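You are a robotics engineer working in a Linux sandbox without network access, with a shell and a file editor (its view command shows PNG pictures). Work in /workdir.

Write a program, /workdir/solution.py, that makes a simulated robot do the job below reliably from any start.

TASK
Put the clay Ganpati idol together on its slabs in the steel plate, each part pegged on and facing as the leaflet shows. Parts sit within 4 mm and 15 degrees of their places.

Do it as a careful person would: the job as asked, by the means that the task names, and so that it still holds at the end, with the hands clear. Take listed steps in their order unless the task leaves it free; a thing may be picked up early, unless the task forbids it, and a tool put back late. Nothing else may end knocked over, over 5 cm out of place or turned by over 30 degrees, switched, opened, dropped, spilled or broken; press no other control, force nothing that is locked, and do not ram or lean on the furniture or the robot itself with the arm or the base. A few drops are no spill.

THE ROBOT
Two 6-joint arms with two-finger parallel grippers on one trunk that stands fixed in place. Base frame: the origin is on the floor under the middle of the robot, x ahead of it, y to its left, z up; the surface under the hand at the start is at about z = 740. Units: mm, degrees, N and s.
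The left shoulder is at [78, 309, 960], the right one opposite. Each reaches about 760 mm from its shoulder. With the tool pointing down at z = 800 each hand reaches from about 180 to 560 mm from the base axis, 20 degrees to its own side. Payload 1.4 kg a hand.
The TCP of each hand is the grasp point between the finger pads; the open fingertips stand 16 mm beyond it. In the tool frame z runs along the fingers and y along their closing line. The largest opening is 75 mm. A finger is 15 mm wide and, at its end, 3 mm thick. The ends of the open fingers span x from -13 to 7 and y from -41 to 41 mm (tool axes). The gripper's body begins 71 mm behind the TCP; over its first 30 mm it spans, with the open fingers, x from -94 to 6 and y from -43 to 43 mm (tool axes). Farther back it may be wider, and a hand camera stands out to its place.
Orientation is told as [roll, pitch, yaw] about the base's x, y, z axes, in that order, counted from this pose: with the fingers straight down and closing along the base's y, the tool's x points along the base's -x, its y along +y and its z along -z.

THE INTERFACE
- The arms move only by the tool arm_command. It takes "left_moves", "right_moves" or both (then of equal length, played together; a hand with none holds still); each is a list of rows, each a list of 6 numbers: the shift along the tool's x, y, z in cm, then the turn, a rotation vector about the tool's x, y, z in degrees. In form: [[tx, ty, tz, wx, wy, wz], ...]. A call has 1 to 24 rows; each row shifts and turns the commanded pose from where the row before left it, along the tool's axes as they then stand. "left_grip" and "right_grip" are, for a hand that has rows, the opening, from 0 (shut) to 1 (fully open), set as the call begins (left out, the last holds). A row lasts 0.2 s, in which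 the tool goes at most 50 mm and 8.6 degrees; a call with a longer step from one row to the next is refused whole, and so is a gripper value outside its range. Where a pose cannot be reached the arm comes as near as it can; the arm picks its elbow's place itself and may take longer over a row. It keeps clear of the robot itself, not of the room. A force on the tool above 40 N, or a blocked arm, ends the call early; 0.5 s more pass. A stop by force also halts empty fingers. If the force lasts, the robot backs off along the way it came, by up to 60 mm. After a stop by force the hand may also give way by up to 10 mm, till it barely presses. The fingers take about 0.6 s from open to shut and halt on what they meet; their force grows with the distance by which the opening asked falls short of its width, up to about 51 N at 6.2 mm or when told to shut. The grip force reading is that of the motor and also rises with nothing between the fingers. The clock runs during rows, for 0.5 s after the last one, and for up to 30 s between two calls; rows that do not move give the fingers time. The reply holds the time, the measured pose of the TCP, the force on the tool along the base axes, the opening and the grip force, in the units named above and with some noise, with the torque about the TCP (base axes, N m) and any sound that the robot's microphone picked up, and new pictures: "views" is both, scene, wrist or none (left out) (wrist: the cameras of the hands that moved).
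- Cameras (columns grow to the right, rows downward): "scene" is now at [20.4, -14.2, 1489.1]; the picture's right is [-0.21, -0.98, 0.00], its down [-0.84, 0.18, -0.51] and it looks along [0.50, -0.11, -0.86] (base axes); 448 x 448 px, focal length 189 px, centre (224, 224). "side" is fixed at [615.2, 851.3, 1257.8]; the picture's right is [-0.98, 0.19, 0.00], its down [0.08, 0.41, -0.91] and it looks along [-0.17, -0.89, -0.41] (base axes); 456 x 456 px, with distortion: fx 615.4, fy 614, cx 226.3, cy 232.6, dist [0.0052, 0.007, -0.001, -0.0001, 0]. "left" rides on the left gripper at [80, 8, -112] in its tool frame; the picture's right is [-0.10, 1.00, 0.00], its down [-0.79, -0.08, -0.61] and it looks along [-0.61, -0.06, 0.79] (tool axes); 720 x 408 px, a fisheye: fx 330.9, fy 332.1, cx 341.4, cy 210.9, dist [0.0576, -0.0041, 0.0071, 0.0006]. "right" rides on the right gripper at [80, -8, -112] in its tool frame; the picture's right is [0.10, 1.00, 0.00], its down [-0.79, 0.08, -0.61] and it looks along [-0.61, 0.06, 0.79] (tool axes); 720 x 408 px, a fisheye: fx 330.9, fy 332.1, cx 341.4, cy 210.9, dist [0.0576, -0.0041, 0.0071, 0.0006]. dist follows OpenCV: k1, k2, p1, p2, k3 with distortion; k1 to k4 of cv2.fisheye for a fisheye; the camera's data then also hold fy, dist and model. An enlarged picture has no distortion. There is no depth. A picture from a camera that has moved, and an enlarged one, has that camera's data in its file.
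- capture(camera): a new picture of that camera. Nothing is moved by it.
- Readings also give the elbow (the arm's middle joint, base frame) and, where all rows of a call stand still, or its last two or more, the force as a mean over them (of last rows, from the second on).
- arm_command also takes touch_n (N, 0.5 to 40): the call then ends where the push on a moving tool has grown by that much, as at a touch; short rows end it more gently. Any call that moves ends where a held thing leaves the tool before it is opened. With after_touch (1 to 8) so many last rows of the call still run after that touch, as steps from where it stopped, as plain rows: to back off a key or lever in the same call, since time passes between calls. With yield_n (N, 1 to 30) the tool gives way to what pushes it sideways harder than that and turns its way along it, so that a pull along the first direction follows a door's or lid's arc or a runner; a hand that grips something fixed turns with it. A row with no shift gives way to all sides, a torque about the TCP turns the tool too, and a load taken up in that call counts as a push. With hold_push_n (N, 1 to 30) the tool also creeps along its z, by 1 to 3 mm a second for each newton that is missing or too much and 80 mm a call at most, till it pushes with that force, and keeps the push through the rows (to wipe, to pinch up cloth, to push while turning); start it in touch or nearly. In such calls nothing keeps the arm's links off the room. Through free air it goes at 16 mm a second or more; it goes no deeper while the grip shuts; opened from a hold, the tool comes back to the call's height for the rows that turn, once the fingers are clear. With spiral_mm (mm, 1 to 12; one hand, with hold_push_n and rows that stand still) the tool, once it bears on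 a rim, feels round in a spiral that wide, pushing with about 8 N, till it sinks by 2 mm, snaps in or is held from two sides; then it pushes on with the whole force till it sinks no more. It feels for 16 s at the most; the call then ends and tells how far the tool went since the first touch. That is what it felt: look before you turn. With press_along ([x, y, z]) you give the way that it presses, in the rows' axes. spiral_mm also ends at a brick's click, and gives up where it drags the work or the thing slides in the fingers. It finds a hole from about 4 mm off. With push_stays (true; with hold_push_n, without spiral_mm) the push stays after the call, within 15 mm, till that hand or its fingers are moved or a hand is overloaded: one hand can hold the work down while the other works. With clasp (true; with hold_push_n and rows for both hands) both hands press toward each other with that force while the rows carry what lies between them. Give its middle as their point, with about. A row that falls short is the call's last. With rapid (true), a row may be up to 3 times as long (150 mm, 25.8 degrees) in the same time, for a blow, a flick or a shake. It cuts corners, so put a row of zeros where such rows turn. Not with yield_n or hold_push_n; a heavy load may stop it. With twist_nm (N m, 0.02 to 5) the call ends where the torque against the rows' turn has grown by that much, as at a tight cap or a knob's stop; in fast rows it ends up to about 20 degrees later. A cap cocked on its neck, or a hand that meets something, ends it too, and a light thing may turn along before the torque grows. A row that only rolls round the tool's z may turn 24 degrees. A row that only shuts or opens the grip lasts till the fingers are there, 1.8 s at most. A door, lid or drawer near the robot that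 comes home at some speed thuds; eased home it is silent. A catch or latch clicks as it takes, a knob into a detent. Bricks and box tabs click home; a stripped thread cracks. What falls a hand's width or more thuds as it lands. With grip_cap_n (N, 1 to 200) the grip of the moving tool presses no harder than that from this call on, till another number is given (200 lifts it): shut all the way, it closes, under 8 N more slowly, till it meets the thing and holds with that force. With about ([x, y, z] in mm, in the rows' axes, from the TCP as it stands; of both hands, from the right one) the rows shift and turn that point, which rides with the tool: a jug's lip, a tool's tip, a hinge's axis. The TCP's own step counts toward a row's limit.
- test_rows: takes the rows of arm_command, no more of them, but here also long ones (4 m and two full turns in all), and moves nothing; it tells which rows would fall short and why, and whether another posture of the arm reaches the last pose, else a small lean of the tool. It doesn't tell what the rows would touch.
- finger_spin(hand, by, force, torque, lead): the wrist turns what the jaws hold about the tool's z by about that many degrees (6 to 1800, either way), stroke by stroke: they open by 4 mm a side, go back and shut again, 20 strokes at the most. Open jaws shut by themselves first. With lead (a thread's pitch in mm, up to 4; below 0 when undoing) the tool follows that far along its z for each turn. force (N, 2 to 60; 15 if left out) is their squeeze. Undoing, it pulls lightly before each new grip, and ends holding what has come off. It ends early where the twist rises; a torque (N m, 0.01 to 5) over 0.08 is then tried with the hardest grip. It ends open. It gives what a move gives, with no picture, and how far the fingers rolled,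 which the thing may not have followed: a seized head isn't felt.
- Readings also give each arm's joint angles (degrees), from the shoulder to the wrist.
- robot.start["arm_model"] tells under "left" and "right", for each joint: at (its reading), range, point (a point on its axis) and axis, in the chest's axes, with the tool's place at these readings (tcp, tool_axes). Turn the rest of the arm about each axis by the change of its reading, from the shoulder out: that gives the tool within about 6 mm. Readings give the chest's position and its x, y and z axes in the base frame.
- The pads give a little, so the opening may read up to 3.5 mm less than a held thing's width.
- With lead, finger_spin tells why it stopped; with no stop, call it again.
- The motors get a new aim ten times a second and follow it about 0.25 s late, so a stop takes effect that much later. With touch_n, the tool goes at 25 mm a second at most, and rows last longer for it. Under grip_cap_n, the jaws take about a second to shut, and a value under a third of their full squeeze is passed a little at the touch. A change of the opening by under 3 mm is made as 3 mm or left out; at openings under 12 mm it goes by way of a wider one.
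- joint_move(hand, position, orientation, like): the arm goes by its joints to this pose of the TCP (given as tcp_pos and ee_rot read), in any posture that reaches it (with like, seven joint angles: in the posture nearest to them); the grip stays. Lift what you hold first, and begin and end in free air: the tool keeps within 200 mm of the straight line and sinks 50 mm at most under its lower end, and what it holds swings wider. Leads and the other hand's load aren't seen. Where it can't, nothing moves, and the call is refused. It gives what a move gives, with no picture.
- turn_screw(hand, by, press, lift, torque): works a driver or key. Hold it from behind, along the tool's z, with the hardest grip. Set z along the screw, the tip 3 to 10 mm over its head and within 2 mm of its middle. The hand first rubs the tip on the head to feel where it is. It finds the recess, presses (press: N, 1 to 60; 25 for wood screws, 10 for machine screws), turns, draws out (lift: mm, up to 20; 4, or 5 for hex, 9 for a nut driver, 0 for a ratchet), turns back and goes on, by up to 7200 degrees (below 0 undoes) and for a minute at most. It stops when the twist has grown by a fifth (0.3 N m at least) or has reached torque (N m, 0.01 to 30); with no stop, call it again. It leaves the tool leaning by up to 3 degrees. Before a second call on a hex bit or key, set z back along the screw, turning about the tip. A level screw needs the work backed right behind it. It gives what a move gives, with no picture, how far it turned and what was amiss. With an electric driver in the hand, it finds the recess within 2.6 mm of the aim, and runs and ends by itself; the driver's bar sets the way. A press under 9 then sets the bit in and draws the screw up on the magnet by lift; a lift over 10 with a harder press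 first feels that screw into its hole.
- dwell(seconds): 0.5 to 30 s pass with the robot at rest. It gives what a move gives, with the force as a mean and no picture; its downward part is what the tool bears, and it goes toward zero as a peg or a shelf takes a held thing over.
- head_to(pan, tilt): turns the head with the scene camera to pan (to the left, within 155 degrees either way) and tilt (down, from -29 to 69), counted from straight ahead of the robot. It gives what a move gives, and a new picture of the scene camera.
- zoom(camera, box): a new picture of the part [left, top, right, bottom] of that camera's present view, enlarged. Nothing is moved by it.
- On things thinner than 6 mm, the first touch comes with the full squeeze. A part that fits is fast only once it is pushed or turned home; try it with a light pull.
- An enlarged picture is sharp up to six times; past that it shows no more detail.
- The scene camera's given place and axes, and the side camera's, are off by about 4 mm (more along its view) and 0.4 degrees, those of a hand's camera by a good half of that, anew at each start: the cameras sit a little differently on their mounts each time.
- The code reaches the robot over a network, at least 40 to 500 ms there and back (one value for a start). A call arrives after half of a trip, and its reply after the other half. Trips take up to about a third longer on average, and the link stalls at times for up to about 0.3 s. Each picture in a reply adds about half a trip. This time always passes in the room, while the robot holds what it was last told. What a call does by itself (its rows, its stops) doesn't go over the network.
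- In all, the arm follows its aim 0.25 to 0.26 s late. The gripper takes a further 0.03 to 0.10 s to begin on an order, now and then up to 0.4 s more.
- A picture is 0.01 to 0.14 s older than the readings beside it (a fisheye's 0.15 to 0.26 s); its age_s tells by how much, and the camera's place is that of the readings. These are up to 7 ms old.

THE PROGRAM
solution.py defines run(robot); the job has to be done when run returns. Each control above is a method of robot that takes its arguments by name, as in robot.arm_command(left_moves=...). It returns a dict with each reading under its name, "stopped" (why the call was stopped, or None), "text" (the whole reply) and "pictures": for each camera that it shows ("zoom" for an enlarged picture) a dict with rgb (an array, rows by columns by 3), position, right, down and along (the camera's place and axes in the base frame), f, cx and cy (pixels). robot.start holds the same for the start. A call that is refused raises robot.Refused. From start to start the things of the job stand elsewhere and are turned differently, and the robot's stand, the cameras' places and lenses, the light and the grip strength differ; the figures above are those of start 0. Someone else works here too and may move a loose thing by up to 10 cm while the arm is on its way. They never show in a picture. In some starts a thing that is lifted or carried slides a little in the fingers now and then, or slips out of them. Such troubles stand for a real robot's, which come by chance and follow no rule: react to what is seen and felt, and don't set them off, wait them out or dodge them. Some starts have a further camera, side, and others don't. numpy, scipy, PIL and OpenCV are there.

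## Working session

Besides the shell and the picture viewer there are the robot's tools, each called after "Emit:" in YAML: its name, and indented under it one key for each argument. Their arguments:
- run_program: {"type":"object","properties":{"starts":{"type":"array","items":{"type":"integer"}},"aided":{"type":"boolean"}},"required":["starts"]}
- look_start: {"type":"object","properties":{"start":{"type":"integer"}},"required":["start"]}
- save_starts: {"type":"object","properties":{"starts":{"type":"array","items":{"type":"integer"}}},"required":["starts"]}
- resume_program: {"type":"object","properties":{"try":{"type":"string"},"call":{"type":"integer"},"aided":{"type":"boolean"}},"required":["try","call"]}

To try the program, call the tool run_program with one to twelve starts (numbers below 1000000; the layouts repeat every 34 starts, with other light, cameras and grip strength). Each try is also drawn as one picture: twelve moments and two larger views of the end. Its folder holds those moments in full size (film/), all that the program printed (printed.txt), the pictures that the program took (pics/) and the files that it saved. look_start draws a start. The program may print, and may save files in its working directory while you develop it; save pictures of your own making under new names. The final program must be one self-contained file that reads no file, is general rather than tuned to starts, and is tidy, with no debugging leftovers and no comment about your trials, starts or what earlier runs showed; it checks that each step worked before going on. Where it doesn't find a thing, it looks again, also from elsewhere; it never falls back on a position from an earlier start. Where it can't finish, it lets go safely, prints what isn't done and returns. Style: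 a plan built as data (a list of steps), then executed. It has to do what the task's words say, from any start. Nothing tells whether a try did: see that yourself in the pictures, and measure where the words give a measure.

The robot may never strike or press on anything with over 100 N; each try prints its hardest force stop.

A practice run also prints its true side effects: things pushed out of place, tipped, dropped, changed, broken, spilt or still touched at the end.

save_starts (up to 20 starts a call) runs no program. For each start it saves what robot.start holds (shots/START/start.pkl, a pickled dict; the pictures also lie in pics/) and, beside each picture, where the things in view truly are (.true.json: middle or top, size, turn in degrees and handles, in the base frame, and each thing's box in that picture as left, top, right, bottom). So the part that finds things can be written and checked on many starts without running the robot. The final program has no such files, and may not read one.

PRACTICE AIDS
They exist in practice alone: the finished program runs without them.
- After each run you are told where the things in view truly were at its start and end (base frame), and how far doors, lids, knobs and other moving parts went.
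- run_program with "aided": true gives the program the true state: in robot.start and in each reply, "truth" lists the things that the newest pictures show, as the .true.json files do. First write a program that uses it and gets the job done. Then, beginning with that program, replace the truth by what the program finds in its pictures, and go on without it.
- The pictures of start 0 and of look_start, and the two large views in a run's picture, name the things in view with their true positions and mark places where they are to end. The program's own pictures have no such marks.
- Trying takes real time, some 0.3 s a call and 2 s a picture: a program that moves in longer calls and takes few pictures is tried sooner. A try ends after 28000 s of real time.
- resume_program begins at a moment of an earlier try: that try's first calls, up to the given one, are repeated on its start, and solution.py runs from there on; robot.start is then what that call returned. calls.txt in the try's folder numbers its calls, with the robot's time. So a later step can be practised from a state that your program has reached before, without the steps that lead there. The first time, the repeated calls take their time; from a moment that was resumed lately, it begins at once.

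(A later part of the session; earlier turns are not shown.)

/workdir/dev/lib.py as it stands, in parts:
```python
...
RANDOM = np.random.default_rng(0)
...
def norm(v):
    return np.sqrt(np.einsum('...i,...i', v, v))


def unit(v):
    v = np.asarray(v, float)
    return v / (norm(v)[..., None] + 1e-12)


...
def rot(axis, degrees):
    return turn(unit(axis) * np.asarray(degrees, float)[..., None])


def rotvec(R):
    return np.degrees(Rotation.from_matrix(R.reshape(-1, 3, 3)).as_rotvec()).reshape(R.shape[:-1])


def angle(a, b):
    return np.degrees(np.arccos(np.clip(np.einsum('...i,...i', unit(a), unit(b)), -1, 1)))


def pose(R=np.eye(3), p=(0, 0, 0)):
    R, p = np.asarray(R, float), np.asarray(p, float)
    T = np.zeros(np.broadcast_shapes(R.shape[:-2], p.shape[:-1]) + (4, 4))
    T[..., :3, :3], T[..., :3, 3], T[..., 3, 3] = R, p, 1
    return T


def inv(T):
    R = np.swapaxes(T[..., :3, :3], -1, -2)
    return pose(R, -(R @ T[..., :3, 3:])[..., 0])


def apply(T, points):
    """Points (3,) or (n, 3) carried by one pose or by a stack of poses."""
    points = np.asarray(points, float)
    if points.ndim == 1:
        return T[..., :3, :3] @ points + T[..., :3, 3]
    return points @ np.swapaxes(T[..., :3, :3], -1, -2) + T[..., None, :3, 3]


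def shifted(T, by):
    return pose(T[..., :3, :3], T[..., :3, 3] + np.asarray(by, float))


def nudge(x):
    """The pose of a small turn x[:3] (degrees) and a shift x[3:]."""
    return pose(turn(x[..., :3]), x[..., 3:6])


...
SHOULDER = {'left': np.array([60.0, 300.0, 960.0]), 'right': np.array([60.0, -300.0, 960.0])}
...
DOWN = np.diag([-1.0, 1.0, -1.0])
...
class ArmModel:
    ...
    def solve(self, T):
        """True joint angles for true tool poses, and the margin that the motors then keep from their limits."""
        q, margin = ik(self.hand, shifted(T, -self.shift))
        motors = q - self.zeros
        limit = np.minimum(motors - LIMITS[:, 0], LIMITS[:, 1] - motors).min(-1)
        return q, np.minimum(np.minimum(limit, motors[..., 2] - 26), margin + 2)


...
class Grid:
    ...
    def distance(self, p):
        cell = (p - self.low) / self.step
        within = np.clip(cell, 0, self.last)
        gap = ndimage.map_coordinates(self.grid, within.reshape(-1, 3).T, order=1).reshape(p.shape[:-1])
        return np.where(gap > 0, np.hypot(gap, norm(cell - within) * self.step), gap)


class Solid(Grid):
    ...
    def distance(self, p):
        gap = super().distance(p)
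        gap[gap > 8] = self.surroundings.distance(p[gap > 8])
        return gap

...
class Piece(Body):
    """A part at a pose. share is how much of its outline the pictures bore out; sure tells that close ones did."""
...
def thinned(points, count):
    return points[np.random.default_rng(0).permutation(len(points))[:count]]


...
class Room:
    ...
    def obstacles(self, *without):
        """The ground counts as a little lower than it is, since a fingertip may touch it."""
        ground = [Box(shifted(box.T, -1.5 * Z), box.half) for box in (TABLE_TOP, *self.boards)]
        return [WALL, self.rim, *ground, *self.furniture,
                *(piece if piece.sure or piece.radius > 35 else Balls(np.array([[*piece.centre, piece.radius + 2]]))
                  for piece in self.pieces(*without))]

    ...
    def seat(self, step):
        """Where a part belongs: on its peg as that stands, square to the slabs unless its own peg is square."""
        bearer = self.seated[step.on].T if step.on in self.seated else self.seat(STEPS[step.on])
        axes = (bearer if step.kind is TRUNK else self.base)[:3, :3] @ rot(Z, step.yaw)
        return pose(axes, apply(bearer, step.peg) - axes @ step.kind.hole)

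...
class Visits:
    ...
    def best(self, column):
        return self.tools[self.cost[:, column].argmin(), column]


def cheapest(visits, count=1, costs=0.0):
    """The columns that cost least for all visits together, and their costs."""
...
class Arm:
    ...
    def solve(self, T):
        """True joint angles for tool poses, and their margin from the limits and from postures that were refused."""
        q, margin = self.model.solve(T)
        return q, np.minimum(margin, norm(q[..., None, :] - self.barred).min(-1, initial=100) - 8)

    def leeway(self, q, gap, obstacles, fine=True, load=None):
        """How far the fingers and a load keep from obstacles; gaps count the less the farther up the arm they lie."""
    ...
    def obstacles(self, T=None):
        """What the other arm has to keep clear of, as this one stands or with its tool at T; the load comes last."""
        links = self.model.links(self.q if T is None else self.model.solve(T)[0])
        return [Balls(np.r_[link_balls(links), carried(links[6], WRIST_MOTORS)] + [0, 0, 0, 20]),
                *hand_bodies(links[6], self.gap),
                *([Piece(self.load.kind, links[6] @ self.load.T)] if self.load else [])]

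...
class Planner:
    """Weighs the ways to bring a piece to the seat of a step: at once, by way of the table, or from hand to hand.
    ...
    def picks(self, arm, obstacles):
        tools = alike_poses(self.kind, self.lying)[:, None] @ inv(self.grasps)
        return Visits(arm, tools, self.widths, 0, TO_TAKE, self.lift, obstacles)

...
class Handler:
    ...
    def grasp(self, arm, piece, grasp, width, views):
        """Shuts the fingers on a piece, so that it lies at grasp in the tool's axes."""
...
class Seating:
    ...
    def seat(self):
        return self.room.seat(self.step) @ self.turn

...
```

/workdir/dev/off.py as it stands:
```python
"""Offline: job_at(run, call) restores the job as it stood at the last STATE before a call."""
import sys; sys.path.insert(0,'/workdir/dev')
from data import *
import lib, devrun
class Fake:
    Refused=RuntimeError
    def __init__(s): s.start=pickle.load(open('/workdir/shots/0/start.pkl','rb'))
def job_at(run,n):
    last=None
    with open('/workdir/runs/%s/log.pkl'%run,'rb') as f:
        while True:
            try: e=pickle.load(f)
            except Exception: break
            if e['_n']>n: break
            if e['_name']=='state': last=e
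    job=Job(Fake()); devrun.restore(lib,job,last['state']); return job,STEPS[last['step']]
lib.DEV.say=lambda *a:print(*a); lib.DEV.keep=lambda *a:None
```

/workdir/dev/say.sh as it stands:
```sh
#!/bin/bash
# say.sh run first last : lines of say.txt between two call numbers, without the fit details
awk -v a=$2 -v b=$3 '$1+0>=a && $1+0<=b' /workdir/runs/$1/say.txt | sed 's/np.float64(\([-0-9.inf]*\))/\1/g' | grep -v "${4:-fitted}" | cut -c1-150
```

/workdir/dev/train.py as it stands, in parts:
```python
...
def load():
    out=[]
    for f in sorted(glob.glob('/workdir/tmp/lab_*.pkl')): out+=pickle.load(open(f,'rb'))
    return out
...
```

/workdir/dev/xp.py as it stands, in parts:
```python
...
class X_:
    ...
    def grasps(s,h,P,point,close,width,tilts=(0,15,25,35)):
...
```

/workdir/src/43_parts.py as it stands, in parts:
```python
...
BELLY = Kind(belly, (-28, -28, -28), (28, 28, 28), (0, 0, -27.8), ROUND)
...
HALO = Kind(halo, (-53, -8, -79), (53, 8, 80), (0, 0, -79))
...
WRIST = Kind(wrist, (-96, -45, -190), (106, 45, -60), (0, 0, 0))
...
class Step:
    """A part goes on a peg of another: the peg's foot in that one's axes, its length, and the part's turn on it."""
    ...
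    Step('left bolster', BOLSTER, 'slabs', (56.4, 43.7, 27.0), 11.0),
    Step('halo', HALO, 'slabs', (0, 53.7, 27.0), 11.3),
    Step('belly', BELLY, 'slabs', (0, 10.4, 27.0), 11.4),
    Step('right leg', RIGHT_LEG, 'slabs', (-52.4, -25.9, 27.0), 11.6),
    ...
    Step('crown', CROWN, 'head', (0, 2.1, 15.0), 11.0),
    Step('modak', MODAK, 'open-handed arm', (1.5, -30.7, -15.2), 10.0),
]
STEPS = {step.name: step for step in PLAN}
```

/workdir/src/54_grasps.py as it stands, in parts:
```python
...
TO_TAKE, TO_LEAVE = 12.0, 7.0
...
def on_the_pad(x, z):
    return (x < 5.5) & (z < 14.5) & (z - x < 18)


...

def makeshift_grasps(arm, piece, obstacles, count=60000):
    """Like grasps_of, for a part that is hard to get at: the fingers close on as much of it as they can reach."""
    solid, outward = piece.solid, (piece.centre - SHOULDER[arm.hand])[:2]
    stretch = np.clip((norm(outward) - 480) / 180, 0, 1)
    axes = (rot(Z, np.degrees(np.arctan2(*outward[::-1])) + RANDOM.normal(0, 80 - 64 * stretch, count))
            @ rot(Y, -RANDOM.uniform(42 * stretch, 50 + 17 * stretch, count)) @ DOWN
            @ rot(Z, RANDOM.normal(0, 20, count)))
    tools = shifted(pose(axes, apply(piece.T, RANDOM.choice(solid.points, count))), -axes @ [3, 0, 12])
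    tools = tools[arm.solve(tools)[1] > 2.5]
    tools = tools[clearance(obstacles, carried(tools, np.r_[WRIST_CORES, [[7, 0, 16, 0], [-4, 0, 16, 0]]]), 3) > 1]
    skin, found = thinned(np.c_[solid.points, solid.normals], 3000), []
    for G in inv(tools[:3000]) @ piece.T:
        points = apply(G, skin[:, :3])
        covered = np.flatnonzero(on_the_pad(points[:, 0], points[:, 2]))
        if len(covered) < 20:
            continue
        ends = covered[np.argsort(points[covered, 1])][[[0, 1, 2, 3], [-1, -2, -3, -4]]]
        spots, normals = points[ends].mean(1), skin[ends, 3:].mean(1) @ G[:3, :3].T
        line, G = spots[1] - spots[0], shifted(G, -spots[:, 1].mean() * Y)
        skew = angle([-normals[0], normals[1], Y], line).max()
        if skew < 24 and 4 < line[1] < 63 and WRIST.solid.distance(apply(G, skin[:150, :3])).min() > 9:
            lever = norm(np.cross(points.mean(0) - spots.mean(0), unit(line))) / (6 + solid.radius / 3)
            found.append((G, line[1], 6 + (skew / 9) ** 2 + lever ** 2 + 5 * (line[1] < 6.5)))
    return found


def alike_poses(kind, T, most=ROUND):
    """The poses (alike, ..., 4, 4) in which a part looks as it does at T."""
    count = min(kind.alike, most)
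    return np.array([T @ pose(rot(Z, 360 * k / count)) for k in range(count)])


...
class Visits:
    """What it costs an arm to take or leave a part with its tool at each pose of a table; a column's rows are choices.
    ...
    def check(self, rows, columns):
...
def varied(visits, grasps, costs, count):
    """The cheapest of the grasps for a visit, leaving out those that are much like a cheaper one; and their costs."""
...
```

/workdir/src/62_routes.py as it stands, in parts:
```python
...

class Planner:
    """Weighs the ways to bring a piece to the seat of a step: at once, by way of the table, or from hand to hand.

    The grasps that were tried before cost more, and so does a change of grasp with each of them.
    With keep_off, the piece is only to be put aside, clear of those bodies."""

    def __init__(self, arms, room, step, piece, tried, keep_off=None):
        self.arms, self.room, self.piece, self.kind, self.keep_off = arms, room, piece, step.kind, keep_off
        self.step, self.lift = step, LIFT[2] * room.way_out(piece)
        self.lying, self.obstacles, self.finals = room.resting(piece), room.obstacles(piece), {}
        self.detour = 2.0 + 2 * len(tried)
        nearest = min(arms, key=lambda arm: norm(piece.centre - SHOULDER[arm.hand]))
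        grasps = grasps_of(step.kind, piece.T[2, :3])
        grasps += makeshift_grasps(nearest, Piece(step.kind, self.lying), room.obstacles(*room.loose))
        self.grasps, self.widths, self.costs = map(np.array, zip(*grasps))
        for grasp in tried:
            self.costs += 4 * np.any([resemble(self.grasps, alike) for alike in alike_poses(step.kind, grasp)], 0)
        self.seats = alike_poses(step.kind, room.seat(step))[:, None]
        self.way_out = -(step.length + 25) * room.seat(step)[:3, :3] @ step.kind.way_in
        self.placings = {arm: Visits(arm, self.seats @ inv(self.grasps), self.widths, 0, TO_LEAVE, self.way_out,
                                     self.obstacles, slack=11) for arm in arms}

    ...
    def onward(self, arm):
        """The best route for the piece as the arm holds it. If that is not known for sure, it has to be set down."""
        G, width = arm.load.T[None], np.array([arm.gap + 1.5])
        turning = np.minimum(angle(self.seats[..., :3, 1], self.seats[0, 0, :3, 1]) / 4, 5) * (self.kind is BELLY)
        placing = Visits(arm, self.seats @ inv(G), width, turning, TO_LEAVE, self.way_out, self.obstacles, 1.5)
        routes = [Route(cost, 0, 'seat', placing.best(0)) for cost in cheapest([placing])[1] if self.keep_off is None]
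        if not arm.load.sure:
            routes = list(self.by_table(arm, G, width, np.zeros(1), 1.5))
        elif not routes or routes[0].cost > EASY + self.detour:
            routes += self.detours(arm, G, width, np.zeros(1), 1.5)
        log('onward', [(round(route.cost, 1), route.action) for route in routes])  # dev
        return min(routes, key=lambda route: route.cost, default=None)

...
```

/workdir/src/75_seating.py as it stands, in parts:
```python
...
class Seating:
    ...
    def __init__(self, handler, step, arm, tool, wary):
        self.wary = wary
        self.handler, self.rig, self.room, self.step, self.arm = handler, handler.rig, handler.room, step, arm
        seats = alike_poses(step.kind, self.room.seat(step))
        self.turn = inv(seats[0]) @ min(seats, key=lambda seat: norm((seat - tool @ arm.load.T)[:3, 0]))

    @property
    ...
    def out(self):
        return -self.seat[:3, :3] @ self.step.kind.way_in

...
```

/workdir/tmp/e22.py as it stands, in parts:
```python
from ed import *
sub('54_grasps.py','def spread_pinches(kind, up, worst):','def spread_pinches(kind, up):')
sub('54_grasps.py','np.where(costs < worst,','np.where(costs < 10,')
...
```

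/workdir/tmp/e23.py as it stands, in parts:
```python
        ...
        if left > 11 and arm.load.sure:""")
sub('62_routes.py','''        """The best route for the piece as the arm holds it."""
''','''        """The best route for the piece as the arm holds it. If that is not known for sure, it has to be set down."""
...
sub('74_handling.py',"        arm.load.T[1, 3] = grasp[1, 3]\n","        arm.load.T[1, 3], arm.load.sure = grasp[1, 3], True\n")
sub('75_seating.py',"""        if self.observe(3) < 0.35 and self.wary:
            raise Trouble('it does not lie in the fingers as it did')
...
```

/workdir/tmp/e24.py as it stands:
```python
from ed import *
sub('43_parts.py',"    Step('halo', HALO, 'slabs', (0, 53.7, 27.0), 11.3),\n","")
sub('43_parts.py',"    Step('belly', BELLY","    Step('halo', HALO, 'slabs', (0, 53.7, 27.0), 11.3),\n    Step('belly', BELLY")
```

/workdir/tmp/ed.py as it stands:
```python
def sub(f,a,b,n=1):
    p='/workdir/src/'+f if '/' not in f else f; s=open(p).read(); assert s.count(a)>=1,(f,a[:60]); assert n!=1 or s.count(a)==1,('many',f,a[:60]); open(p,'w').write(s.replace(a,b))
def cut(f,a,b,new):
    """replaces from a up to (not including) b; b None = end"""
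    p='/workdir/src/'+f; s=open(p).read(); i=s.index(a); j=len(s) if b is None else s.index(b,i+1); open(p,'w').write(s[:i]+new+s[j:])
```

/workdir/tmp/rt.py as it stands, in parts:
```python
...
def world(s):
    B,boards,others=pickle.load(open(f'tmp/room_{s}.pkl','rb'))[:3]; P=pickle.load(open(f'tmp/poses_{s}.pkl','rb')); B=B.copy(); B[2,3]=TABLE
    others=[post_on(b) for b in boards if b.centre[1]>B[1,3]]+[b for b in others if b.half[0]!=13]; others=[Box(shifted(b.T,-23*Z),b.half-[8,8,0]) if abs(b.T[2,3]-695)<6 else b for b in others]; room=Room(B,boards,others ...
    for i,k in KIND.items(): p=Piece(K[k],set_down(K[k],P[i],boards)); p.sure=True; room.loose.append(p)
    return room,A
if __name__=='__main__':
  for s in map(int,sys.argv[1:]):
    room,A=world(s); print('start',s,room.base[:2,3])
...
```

```bash
cd /workdir && cat > tmp/ch.py <<'E'
from rt import *
from dg import diag
np.set_printoptions(precision=1,suppress=True,linewidth=200)
name=sys.argv[1]
for s in map(int,sys.argv[2:]):
  for with_halo in (1,0):
    room,A=world(s)
    for st in PLAN:
        c=[p for p in room.loose if p.kind is st.kind]; p=min(c,key=lambda p:norm(p.centre-room.seat(st)[:3,3]))
        if st.name==name: break
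        room.loose.remove(p); p.T=room.seat(st)
        if with_halo or st.kind is not HALO: room.seated[st.name]=p
    P=Planner(A,room,st,p,[])
    for a in A:
      pk=P.picks(a,P.obstacles); g,c=cheapest([pk,P.placings[a]],1,P.costs)
      for j,t in zip(g,c):
        G=inv(P.grasps[j]); T=P.placings[a].best(j); q,m=a.solve(T); print(s,with_halo,a.hand,'direct %.1f g%.1f pick %.1f place %.1f'%(t,P.costs[j],pk.cost[:,j].min(),P.placings[a].cost[:,j].min()),'tcp',G[:3,3],'y',G[:3,1],'z',G[:3,2],'w%.0f'%P.widths[j],'margin %.0f lee %.1f'%(m,a.leeway(q,P.widths[j]+7,P.obstacles)))
E
python tmp/ch.py chest 5 3 7 > tmp/c1.txt & python tmp/ch.py 'left leg' 7 > tmp/c2.txt; python tmp/ch.py 'right leg' 7 4 >> tmp/c2.txt; wait; cat tmp/c1.txt tmp/c2.txt; dev/say.sh 018_start7 0 9999 | sed -n '/STATE halo/,$p' | cut -c1-130
```

```text
5 1 right direct 12.4 g9.8 pick 1.6 place 0.9 tcp [-25.1  -2.5  10.5] y [-0.1 -1.  -0.3] z [-0.6  0.3 -0.8] w27 margin 53 lee 7.0
5 0 right direct 1.6 g0.3 pick 0.9 place 0.5 tcp [-0.7 -0.7 -2.1] y [-0. -1.  0.] z [-0.  0. -1.] w44 margin 34 lee 7.9
3 1 right direct 10.0 g7.5 pick 1.2 place 1.2 tcp [ 4.9 -3.9  2. ] y [-0.2 -1.  -0.2] z [-0.6  0.3 -0.7] w45 margin 43 lee 3.4
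3 0 right direct 2.7 g0.3 pick 1.1 place 1.3 tcp [ 2.2 -0.7 -2.4] y [-0. -1.  0.] z [-0.4  0.  -0.9] w44 margin 23 lee 7.4
7 1 right direct 10.3 g8.2 pick 1.2 place 0.9 tcp [ 8.8 -7.   6.2] y [0.2 0.9 0.3] z [-0.1  0.4 -0.9] w44 margin 21 lee 8.1
7 0 right direct 1.8 g0.3 pick 1.0 place 0.5 tcp [ 1.3 -0.7 -2.2] y [0. 1. 0.] z [-0.  0. -1.] w44 margin 27 lee 7.9
7 1 right direct 7.9 g6.0 pick 0.5 place 1.4 tcp [ -5.4 -21.5   3.8] y [ 0.3 -0.9  0. ] z [-0. -0. -1.] w20 margin 17 lee 2.4
7 0 right direct 4.4 g2.7 pick 0.6 place 1.1 tcp [5.6 3.  6. ] y [-0.1  1.   0. ] z [ 0.2  0.  -1. ] w63 margin 36 lee 1.9
7 1 left direct 12.3 g6.3 pick 1.4 place 4.5 tcp [-15.6   5.4   7.5] y [-0.9  0.3 -0.3] z [ 0.4  0.5 -0.8] w27 margin 16 lee 1.3
7 1 right direct 8.9 g2.6 pick 3.8 place 2.5 tcp [-11.6   3.8   5.6] y [-0.1 -1.  -0. ] z [ 0.2 -0.  -1. ] w63 margin 29 lee 0.6
7 0 left direct 12.3 g6.3 pick 1.4 place 4.5 tcp [-15.6   5.4   7.5] y [-0.9  0.3 -0.3] z [ 0.4  0.5 -0.8] w27 margin 16 lee 1.3
7 0 right direct 4.0 g2.6 pick 0.3 place 1.0 tcp [-7.   3.2  6. ] y [-0.1 -1.   0. ] z [-0.2  0.  -1. ] w63 margin 45 lee 1.8
1929 t2549 STATE halo cpu 254
1940 t2563 seen halo True 0.79 [-0.7 -0.3  0.7]
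1940 t2563 direct [(16.1, 'right')]
1940 t2563 detours left 0 []
1940 t2563 detours right 38 [(42.1, 'rest'), (37.5, 'rest'), (18.8, 'rest')]
1940 t2563 PICK halo right 11 44
1945 t2576 sighted 0.84 [-0.3  1.2  0.5] [ 0.2 -0.2  0.1]
1950 t2582 sighted 0.87 [-0.1  0.4 -0.1] [ 0.1 -0.1  0. ]
1959 t2595 gripped 10.5 12.6 19.4 [-0.4  0.2 -2. ]
1966 t2605 load 1 0.9 [ 1.4 15.3  2.9] [-11.5   0.7   5.9] 9.6
1966 t2605 STATE halo cpu 261
1966 t2605 onward [(38.6, 'rest'), (30.8, 'rest'), (12.1, 'rest')]
1978 t2623 load 9 0.55 [1.2 3.1 4.9] [-4.2 -2.  -0.9] 8.7
1982 t2630 put down 6.74
1988 t2639 STATE halo cpu 262
1997 t2647 seen halo True 0.68 [ 24.9 -19.3   0.5]
1997 t2647 direct [(3.4, 'right')]
1997 t2647 PICK halo right 10 12
2004 t2662 sighted 0.78 [-0.8  0.2  0.7] [ 0.4 -0.1 -0.2]
2012 t2672 sighted 0.88 [-0.2  0.2 -0. ] [ 0.1 -0.2  0.2]
2022 t2685 gripped 10.2 8.7 41.1 [-0.4  0.7 -2.7]
2032 t2699 load 1 0.84 [-0.1  0.3  1.8] [ 0.2 -0.1  0.4] 8.7
2032 t2699 STATE halo cpu 269
2032 t2699 onward [(1.5, 'seat')]
2038 t2708 load 1 0.78 [-1.3  0.1  0.1] [-0.3 -0.8 -0. ] 8.7
2049 t2720 shares 0.8 0.95 [31.7  5.3  1. ]
2056 t2729 shares 0.77 0.94 [12.8  3.   0.7]
2064 t2744 lowered 12.03
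2067 t2746 shares 0.78 0.94 [12.3  2.5  0.4]
2074 t2755 shares 0.76 0.96 [17.5  2.2  0.6]
2078 t2766 lowered 14.85
2081 t2767 shares 0.79 0.96 [12.4  3.   0.6]
2091 t2781 shares 0.8 0.95 [20.5  2.3  0.7]
2100 t2800 lowered -0.34
2103 t2801 shares 0.83 0.95 [-0.5  0.5  0.6]
2111 t2811 shares 0.81 0.92 [1.1 0.2]
2143 t2854 AUDIT right bolster 0.72 [1.1 0.7]; left bolster 0.90 [0.3 1.2]; belly 0.81 [0.8 1.5]; right leg 0.88 [1. 3.]; left leg
2145 t2861 END cpu 289
```

```bash
cd /workdir/tmp && cat > e25.py <<'E'
from ed import *
sub('43_parts.py',"    Step('halo', HALO, 'slabs', (0, 53.7, 27.0), 11.3),\n","")
sub('43_parts.py',"(1.5, -30.7, -15.2), 10.0),\n","(1.5, -30.7, -15.2), 10.0),\n    Step('halo', HALO, 'slabs', (0, 53.7, 27.0), 11.3),\n")
cut('54_grasps.py','def makeshift_grasps(','def alike_poses(','')
s=open('/workdir/src/54_grasps.py').read()
s+='''

def squeezed(solid, skin, grasp):
    """A grasp centred on what lies between the fingers, with its width and cost. skin holds points and their normals."""
    points = apply(grasp, skin[:, :3])
    covered = np.flatnonzero(on_the_pad(points[:, 0], points[:, 2]))
    if len(covered) < 20 or WRIST.solid.distance(points[:150]).min() < 9:
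        return grasp, 0.0, np.inf
    ends = covered[np.argsort(points[covered, 1])][[[0, 1, 2, 3], [-1, -2, -3, -4]]]
    spots, normals = points[ends].mean(1), skin[ends, 3:].mean(1) @ grasp[:3, :3].T
    line = spots[1] - spots[0]
    skew = max(angle([-normals[0], normals[1], Y], line).max(), angle(normals[1] - normals[0], Y))
    lever = norm(np.cross(points.mean(0) - spots.mean(0), unit(line))) / (6 + solid.radius / 3)
    cost = 6 + (skew / 9) ** 2 + lever ** 2 + 5 * (line[1] < 6.5) + 30 * (skew > 25 or not 4 < line[1] < 63)
    return shifted(grasp, -spots[:, 1].mean() * Y), line[1], cost


def makeshift_grasps(arm, piece, lift, obstacles):
    """Like grasps_of, for a part that is hard to get at: poses that the arm can take are tried, and the best varied."""
    solid, outward, count = piece.solid, piece.centre - SHOULDER[arm.hand], 60000
    axes = (rot(Z, np.degrees(np.arctan2(outward[1], outward[0])) + RANDOM.laplace(0, 40, count))
            @ rot(Y, -RANDOM.triangular(0, 52, 95, count)) @ DOWN @ rot(Z, RANDOM.normal(0, 20, count)))
    tools = pose(axes, apply(piece.T, RANDOM.choice(solid.points, count)) - axes @ [3, 0, 12])
    skin, found = thinned(np.c_[solid.points, solid.normals], 3000), []
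    for _ in range(4):
        tools = tools[np.isfinite(Visits(arm, tools[None], 0, 0, 0, lift, obstacles).cost[0])][:800]
        if not len(tools):
            break
        grasps, widths, costs = map(np.array, zip(*(squeezed(solid, skin, grasp) for grasp in inv(tools) @ piece.T)))
        visits = Visits(arm, piece.T @ inv(grasps)[None], widths, costs, TO_TAKE, lift, obstacles)
        best = np.argsort(visits.cost[0])[:120]
        visits.check(0 * best, best)
        found += [(grasps[k], widths[k], costs[k]) for k in best if visits.cost[0, k] < np.inf and costs[k] < 30]
        parents = tools[np.argsort(np.minimum(visits.cost[0] + 20 * ~visits.checked[0], costs + 40))[:40]]
        tools = RANDOM.choice(parents, 6000) @ nudge(RANDOM.normal(0, (3, 2, 4, 2, 1, 2), (6000, 6)))
    return found
'''
open('/workdir/src/54_grasps.py','w').write(s)
sub('62_routes.py',"Piece(step.kind, self.lying), room.obstacles(*room.loose))","Piece(step.kind, self.lying), self.lift, self.obstacles)")
sub('62_routes.py',"""        self.seats = alike_poses(step.kind, room.seat(step))[:, None]
""","""        self.seats, self.seat_costs = seat_choices(step.kind, room.seat(step))
""")
sub('62_routes.py',"self.seats @ inv(self.grasps), self.widths, 0, TO_LEAVE, self.way_out,\n                                     self.obstacles, slack=11)","self.seats @ inv(self.grasps), self.widths, self.seat_costs, TO_LEAVE,\n                                     self.way_out, self.obstacles, slack=11)")
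sub('62_routes.py',"""        turning = np.minimum(angle(self.seats[..., :3, 1], self.seats[0, 0, :3, 1]) / 4, 5) * (self.kind is BELLY)
        placing = Visits(arm, self.seats @ inv(G), width, turning, TO_LEAVE""","""        placing = Visits(arm, self.seats @ inv(G), width, self.seat_costs, TO_LEAVE""")
sub('62_routes.py',"class Planner:",'''def seat_choices(kind, seat):
    """The poses (n, 1, 4, 4) in which a part can go onto its peg, and their costs.

    The halo stands farthest off; it may lean forward till it is let go."""
    if kind is HALO:
        leans = np.array([[0], [1.5], [3]])
        return seat @ pose(rot(X, leans), kind.hole) @ pose(p=np.negative(kind.hole)), 3 * leans
    seats = alike_poses(kind, seat)[:, None]
    return seats, np.minimum(angle(seats[..., :3, 1], seat[:3, 1]) / 4, 5) * (kind is BELLY)


class Planner:''')
sub('75_seating.py',"""        seats = alike_poses(step.kind, self.room.seat(step))
        self.turn = inv(seats[0]) @ min(seats, key=lambda seat: norm((seat - tool @ arm.load.T)[:3, 0]))
""","""        seats = seat_choices(step.kind, self.room.seat(step))[0][:, 0]
        self.turn = inv(seats[0]) @ seats[norm(rotvec((inv(seats) @ tool @ arm.load.T)[:, :3, :3])).argmin()]
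""")
sub('75_seating.py',"return -self.seat[:3, :3] @ self.step.kind.way_in","return -self.room.seat(self.step)[:3, :3] @ self.step.kind.way_in")
E
python e25.py; cd ..; python build.py; cat > tmp/hl3.py <<'E'
from rt2 import do
from rt import *
E
sed -i 's/^for s in map(int,sys.argv\[1:\]):/ONLY=os.environ.get("ONLY","").split(",")\nfor s in map(int,sys.argv[1:]):/; s/        out.append(st.kind.shape.__name__\[:4\]+.:.+do(A,room,st,p))/        if ONLY==[""] or st.kind.shape.__name__ in ONLY: out.append(st.kind.shape.__name__[:4]+":"+do(A,room,st,p))/' tmp/rt2.py; (ONLY=halo,crown python tmp/rt2.py 3 15 1 17 19 7 > tmp/c1.txt 2>&1 &); time python tmp/dg.py 018_start1:1121 018_start2:1227 018_start8:1165 018_start10:1213 ; sleep 100; cat tmp/c1.txt
```

```text
018_start1 trunk [743.9 141.7 751.1] sure True tilt 102 7736 low 734.3
   pick left ik 53 ok 53 {}
      g9.6 p3.2 c1.8 tcp [ 10.1  -8.7 -51.9] y [0.5 0.5 0.7] z [-0.4 -0.5  0.7] w13
      g10.4 p2.7 c1.9 tcp [ 14.   -8.7 -54.2] y [0.4 0.6 0.7] z [-0.4 -0.5  0.7] w11
018_start2 head [688.  220.5 767. ] sure True tilt 10 9733 low 738.5
   pick left ik 133 ok 22 {'w:furn0': 25, 'f:furn0': 24, 'f:board': 8, 'w:board': 3}
      g3.5 p2.1 c1.7 tcp [ 7.1 -2.4  2.4] y [-0.5 -0.8  0. ] z [-0.6  0.4 -0.7] w47
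      g3.9 p2.6 c1.2 tcp [ 3.8 -0.3  4.3] y [-0.5 -0.8  0. ] z [-0.6  0.4 -0.7] w47
018_start8 trunk [754.5 283.5 752.8] sure True tilt 102 7582 low 735.9
   pick left ik 28 ok 28 {}
      g8.7 p4.8 c1.1 tcp [  4.8  19.  -13.3] y [0.6 0.4 0.7] z [-0.5 -0.5  0.7] w7
      g9.1 p4.1 c1.8 tcp [  4.4  18.6 -13.7] y [0.6 0.4 0.6] z [-0.5 -0.4  0.8] w7
018_start10 trunk [596.  188.1 751.4] sure True tilt 102 7814 low 734.5
   pick left ik 336 ok 294 {'f:furn1': 27, 'other': 4, 'f:furn0': 6, 'w:furn0': 5}
      g4.7 p1.0 c0.8 tcp [ 2.9  3.7 -5.7] y [ 1.  -0.2  0. ] z [-0.2 -0.8  0.6] w19
      g5.1 p1.0 c0.9 tcp [  3.1   1.2 -12.4] y [ 1.  -0.3  0. ] z [-0.2 -0.8  0.6] w19
3 19s 228MB crow:FAIL halo:R47r>R21
15 13s 229MB crow:R6 halo:R24r
1 14s 231MB crow:R20 halo:FAIL
17 10s 235MB crow:R6 halo:FAIL
19 12s 236MB crow:R7 halo:R18r
7 12s 241MB crow:R7 halo:R26r
real	0m54.466s
user	0m52.535s
sys	0m0.362s
```

```bash
cd /workdir && ls && wc -l src/*.py && cat src/54_grasps.py
```

```text
build.py
dev
mk.py
pics
runs
shots
solution.py
src
src_017
src_018
start0
tmp
   118 src/10_geometry.py
   115 src/20_kinematics.py
    91 src/30_camera.py
   174 src/40_solids.py
   128 src/42_shapes.py
    67 src/43_parts.py
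    69 src/44_outlines.py
   179 src/46_fit.py
   148 src/48_survey.py
   125 src/49_recognise.py
    86 src/50_pegs.py
   236 src/52_room.py
   193 src/54_grasps.py
   212 src/60_arm.py
   178 src/62_routes.py
   124 src/70_moving.py
   242 src/72_looking.py
   155 src/74_handling.py
   100 src/75_seating.py
   162 src/76_job.py
   418 src/99_weights.py
  3320 total

# ======================================================================== ways to hold a part

STAND_OFF = 50.0
TO_TAKE, TO_LEAVE = 12.0, 7.0
ON_THE_PAD = np.array([[1, 0, 1], [1, 0, 7], [1, 0, 11], [1, 0, 13.5], [5, 0, 12]])
FINGER_CORNERS = np.array([[7, 2, 16, 0], [-4, 2, 16, 0], [7, 22, -55, 0], [-47, 13, -29, 0], [-90, 20, -55, 0.0]])
WRIST_CORES = np.array([[-80, 30, -74, 14], [-80, -30, -74, 14], [-8, 30, -74, 14], [-8, -30, -74, 14], [87, 0, -121.5, 14],
                        *WRIST_MOTORS])


@functools.cache
def pinches(kind):
    """Pairs of spots on a part's skin that flat pads can squeeze, with the line of each squeeze and its cost."""
    solid = kind.solid
    random = np.random.default_rng(0)
    starts, normals = np.split(random.choice(np.c_[solid.points, solid.normals], 16000), 2, 1)
    lines = normals + random.normal(0, 0.1, normals.shape)
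    lines[abs(lines[:, 2]) < 0.12, 2] = 0
    lines = unit(lines)
    ends = starts - 2 * lines
    for _ in range(24):
        ends += solid.distance(ends)[:, None] * lines
    across = bearing(*np.meshgrid(np.arange(0, 180, 6), np.arange(-75, 76, 15))).reshape(-1, 3)
    upper = starts[starts[:, 2] > starts[:, 2].min() + 5]
    extremes = np.array([upper[[(upper @ line).argmax(), (upper @ line).argmin()]] for line in across])
    skews = np.r_[angle(normals, lines) + angle(solid.slope(ends), -lines), 1.5 * angle(extremes[:, 0] - extremes[:, 1], across)]
    spots, lines = np.r_[np.stack([starts, ends], 1), extremes][skews < 28], np.r_[lines, across][skews < 28]
    skews = skews[skews < 28]
    middles, widths = spots.mean(1), np.einsum('ij,ij->i', spots[:, 0] - spots[:, 1], lines)
    ring = 2.2 * bearing(np.arange(0, 360, 45), 0) @ np.swapaxes(frame(lines, [1, 0.3, 0.2]), 1, 2)
    sharp = solid.distance(spots[:, :, None] + ring[:, None]).max(2)
    lever = abs(np.einsum('ij,ij->i', kind.hole - middles, np.cross(lines, kind.way_in)))
    costs = ((skews / 12) ** 2 + (norm(np.cross(solid.centroid - middles, lines)) / (6 + solid.radius / 3)) ** 2
             + (lever / 14) ** 2 + 2 * np.minimum(sharp.max(1), 1) ** 2 + 5 * (widths < 6.5) * (kind is not EAR))
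    good = (widths > 4) & (widths < 63) & (sharp.min(1) < 1)
    return spots[good], lines[good], widths[good], costs[good]


def spread_pinches(kind, up):
    """The best pinch of each neighbourhood; those come first that are level as the part lies or as it will stand."""
    spots, lines, widths, costs = pinches(kind)
    turns, middles = rot(Z, np.arange(kind.alike) * 360 / kind.alike), spots.mean(1)
    ranks = np.where(costs < 10, costs + np.minimum(12 * abs(lines @ np.c_[Z, up]).min(1), 2.5), np.inf)
    while np.isfinite(ranks.min()):
        k = ranks.argmin()
        yield spots[k], lines[k], widths[k], costs[k]
        for R in turns:
            near = norm(middles - R @ middles[k]) < 2 + kind.solid.radius / (4 if abs(lines[k, 2]) > 0.8 or kind is HALO else 8)
            ranks[near & (abs(lines @ R @ lines[k]) > 0.96)] = np.inf


def on_the_pad(x, z):
    return (x < 5.5) & (z < 14.5) & (z - x < 18)


def grasps_of(kind, up):
    """Poses of a part in the tool's axes in which the fingers can take it, with the width and the cost of each.

    up is the way up in the part's axes as it lies."""
    swing, flip = (a.ravel() for a in np.meshgrid(np.arange(0, 360, 12), [0, 180]))
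    in_tool = pose((rot(Z, flip) @ rot(Y, swing))[:, None], ON_THE_PAD).reshape(-1, 4, 4)
    skin, found = thinned(kind.solid.points, 2500), []
    for spots, line, width, cost in spread_pinches(kind, up):
        to_pinch = inv(pose(frame(line, -up if abs(line @ up) < 0.9 else up[[1, 2, 0]])[:, [1, 2, 0]], spots.mean(0)))
        points, (x, _, z) = apply(to_pinch, skin), apply(in_tool @ to_pinch, spots).T
        fits = on_the_pad(x, z).all(0)
        edges = (z.max(0) / 10) ** 4 + (np.maximum(x.max(0), 0) / 4.4) ** 4
        fits &= WRIST.solid.distance(apply(in_tool, points[:150])).min(1) > 9
        points = apply(in_tool, points[abs(points[:, 1]) > width / 2 - 1][:300])
        for spare, least in ((3, 0.5), (TO_TAKE, 2.5)):
            fits &= FINGER.solid.distance(mirror(points, Y) - Y * (width + spare) / 2).min(1, initial=9) > least
        found += [(G @ to_pinch, width, cost + edge) for G, edge in zip(in_tool[fits], edges[fits])]
    return found


def alike_poses(kind, T, most=ROUND):
    """The poses (alike, ..., 4, 4) in which a part looks as it does at T."""
    count = min(kind.alike, most)
    return np.array([T @ pose(rot(Z, 360 * k / count)) for k in range(count)])


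def backed(tools, distance):
    return tools @ pose(p=-np.multiply.outer(distance, Z))


def crowding(gaps):
    """What it costs to come so near to something with the fingers."""
    return np.where(gaps > 0.3, 9 / (np.clip(gaps, 0, 8) + 1) - 1, np.inf)


class Visits:
    """What it costs an arm to take or leave a part with its tool at each pose of a table; a column's rows are choices.

    The empty hand comes or goes along its fingers, opened by spare; the loaded one by lift. Costs are first told by
    reach and posture alone; check() adds what the nearness of obstacles costs, which may be undercut by grace.
    Postures cost more that leave the joints less than slack to make up for a part that turns in the fingers."""

    def __init__(self, arm, tools, widths, costs, spare, lift, obstacles, grace=0.0, slack=0.0):
        self.arm, self.tools, self.spare, self.lift, self.obstacles = arm, tools, spare, lift, obstacles
        self.widths, self.grace = np.broadcast_to(widths, tools.shape[:2]), grace
        self.cost, self.checked = np.full(tools.shape[:2], np.inf), np.zeros(tools.shape[:2], bool)
        near = (norm(tools[..., :3, 3] - SHOULDER[arm.hand]) < 780) & (tools[..., 2, 3] - 100 * tools[..., 2, 2] > TABLE)
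        for cells in np.array_split(np.argwhere(near), 1 + near.sum() // 4000):
            T = tools[tuple(cells.T)]
            q, margin = arm.solve(np.array([T, shifted(T, lift), backed(T, STAND_OFF)]))
            cells, T, elbow, margin = (a[margin.min(0) > 2.5] for a in (cells, T, q[0, :, 2], margin.min(0)))
            corners = FINGER_CORNERS + np.multiply.outer(self.widths[tuple(cells.T)] + spare, [[0, 0.5, 0, 0]])
            clear = np.min([clearance(obstacles, carried(T, balls), 1)
                            for balls in (corners, corners * [1, -1, 1, 1], WRIST_CORES)], 0) > 0.9 - grace
            posture = 9 / np.maximum(margin, 1) + np.maximum(slack - margin, 0) + (angle(T[:, :3, 2], -Z) / 60) ** 2 + 3 * T[:, 2, 1] ** 2
            self.cost[tuple(cells.T)] = np.where(clear, posture + (np.maximum(70 - elbow, 0) / 20) ** 2, np.inf)
        self.cost += costs

    def check(self, rows, columns):
        new = ~self.checked[rows, columns] & np.isfinite(self.cost[rows, columns])
        self.checked[rows, columns] = True
        rows, columns = rows[new], columns[new]
        for spare, back, lift in ((1, 0, 0), (0, 0, 0), (1, 18, 0), (0, 0, 0.4), (1, STAND_OFF, 0), (0, 0, 1)):
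            q = self.arm.solve(shifted(backed(self.tools[rows, columns], back), lift * self.lift))[0]
            gaps = self.arm.leeway(q, self.widths[rows, columns] + spare * self.spare, self.obstacles)
            self.cost[rows, columns] += np.where(self.arm.allowed(q), crowding(gaps + self.grace) / 4, np.inf)
            clear = np.isfinite(self.cost[rows, columns])
            rows, columns = rows[clear], columns[clear]

    def best(self, column):
        return self.tools[self.cost[:, column].argmin(), column]


def cheapest(visits, count=1, costs=0.0):
    """The columns that cost least for all visits together, and their costs."""
    for _ in range(40):
        total = costs + sum(visit.cost.min(0) for visit in visits)
        order = np.argsort(total)[:np.isfinite(total).sum()]
        known = np.all([visit.checked[visit.cost[:, order].argmin(0), order] for visit in visits], 0)
        if known[:count].all():
            break
        for visit in visits:
            rows = np.argsort(visit.cost[:, order[~known][:32]], 0)[:1 + 32 // (~known).sum()]
            visit.check(rows.ravel(), np.resize(order[~known][:32], rows.size))
    return order[known][:count], total[order[known][:count]]


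def resemble(grasps, grasp):
    return ((np.einsum('ijk,jk', grasps[:, :3, :3], grasp[:3, :3]) > 2.9)
            & (norm(inv(grasps)[:, :3, 3] - inv(grasp)[:3, 3]) < 10))


def varied(visits, grasps, costs, count):
    """The cheapest of the grasps for a visit, leaving out those that are much like a cheaper one; and their costs."""
    costs, chosen, totals = costs.copy(), [], []
    while len(chosen) < count and len((batch := cheapest([visits], 30, costs))[0]):
        for k, total in zip(*batch):
            if np.isfinite(costs[k]):
                chosen, totals = chosen + [k], totals + [total]
                costs[resemble(grasps, grasps[k])] = np.inf
    return np.array(chosen, int), np.array(totals)


def squeezed(solid, skin, grasp):
    """A grasp centred on what lies between the fingers, with its width and cost. skin holds points and their normals."""
    points = apply(grasp, skin[:, :3])
    covered = np.flatnonzero(on_the_pad(points[:, 0], points[:, 2]))
    if len(covered) < 20 or WRIST.solid.distance(points[:150]).min() < 9:
        return grasp, 0.0, np.inf
    ends = covered[np.argsort(points[covered, 1])][[[0, 1, 2, 3], [-1, -2, -3, -4]]]
    spots, normals = points[ends].mean(1), skin[ends, 3:].mean(1) @ grasp[:3, :3].T
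    line = spots[1] - spots[0]
    skew = max(angle([-normals[0], normals[1], Y], line).max(), angle(normals[1] - normals[0], Y))
    lever = norm(np.cross(points.mean(0) - spots.mean(0), unit(line))) / (6 + solid.radius / 3)
    cost = 6 + (skew / 9) ** 2 + lever ** 2 + 5 * (line[1] < 6.5) + 30 * (skew > 25 or not 4 < line[1] < 63)
    return shifted(grasp, -spots[:, 1].mean() * Y), line[1], cost


def makeshift_grasps(arm, piece, lift, obstacles):
    """Like grasps_of, for a part that is hard to get at: poses that the arm can take are tried, and the best varied."""
    solid, outward, count = piece.solid, piece.centre - SHOULDER[arm.hand], 60000
    axes = (rot(Z, np.degrees(np.arctan2(outward[1], outward[0])) + RANDOM.laplace(0, 40, count))
            @ rot(Y, -RANDOM.triangular(0, 52, 95, count)) @ DOWN @ rot(Z, RANDOM.normal(0, 20, count)))
    tools = pose(axes, apply(piece.T, RANDOM.choice(solid.points, count)) - axes @ [3, 0, 12])
    skin, found = thinned(np.c_[solid.points, solid.normals], 3000), []
    for _ in range(4):
        tools = tools[np.isfinite(Visits(arm, tools[None], 0, 0, 0, lift, obstacles).cost[0])][:800]
        if not len(tools):
            break
        grasps, widths, costs = map(np.array, zip(*(squeezed(solid, skin, grasp) for grasp in inv(tools) @ piece.T)))
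        visits = Visits(arm, piece.T @ inv(grasps)[None], widths, costs, TO_TAKE, lift, obstacles)
        best = np.argsort(visits.cost[0])[:120]
        visits.check(0 * best, best)
        found += [(grasps[k], widths[k], costs[k]) for k in best if visits.cost[0, k] < np.inf and costs[k] < 30]
        parents = tools[np.argsort(np.minimum(visits.cost[0] + 20 * ~visits.checked[0], costs + 40))[:40]]
        tools = RANDOM.choice(parents, 6000) @ nudge(RANDOM.normal(0, (3, 2, 4, 2, 1, 2), (6000, 6)))
    return found
```

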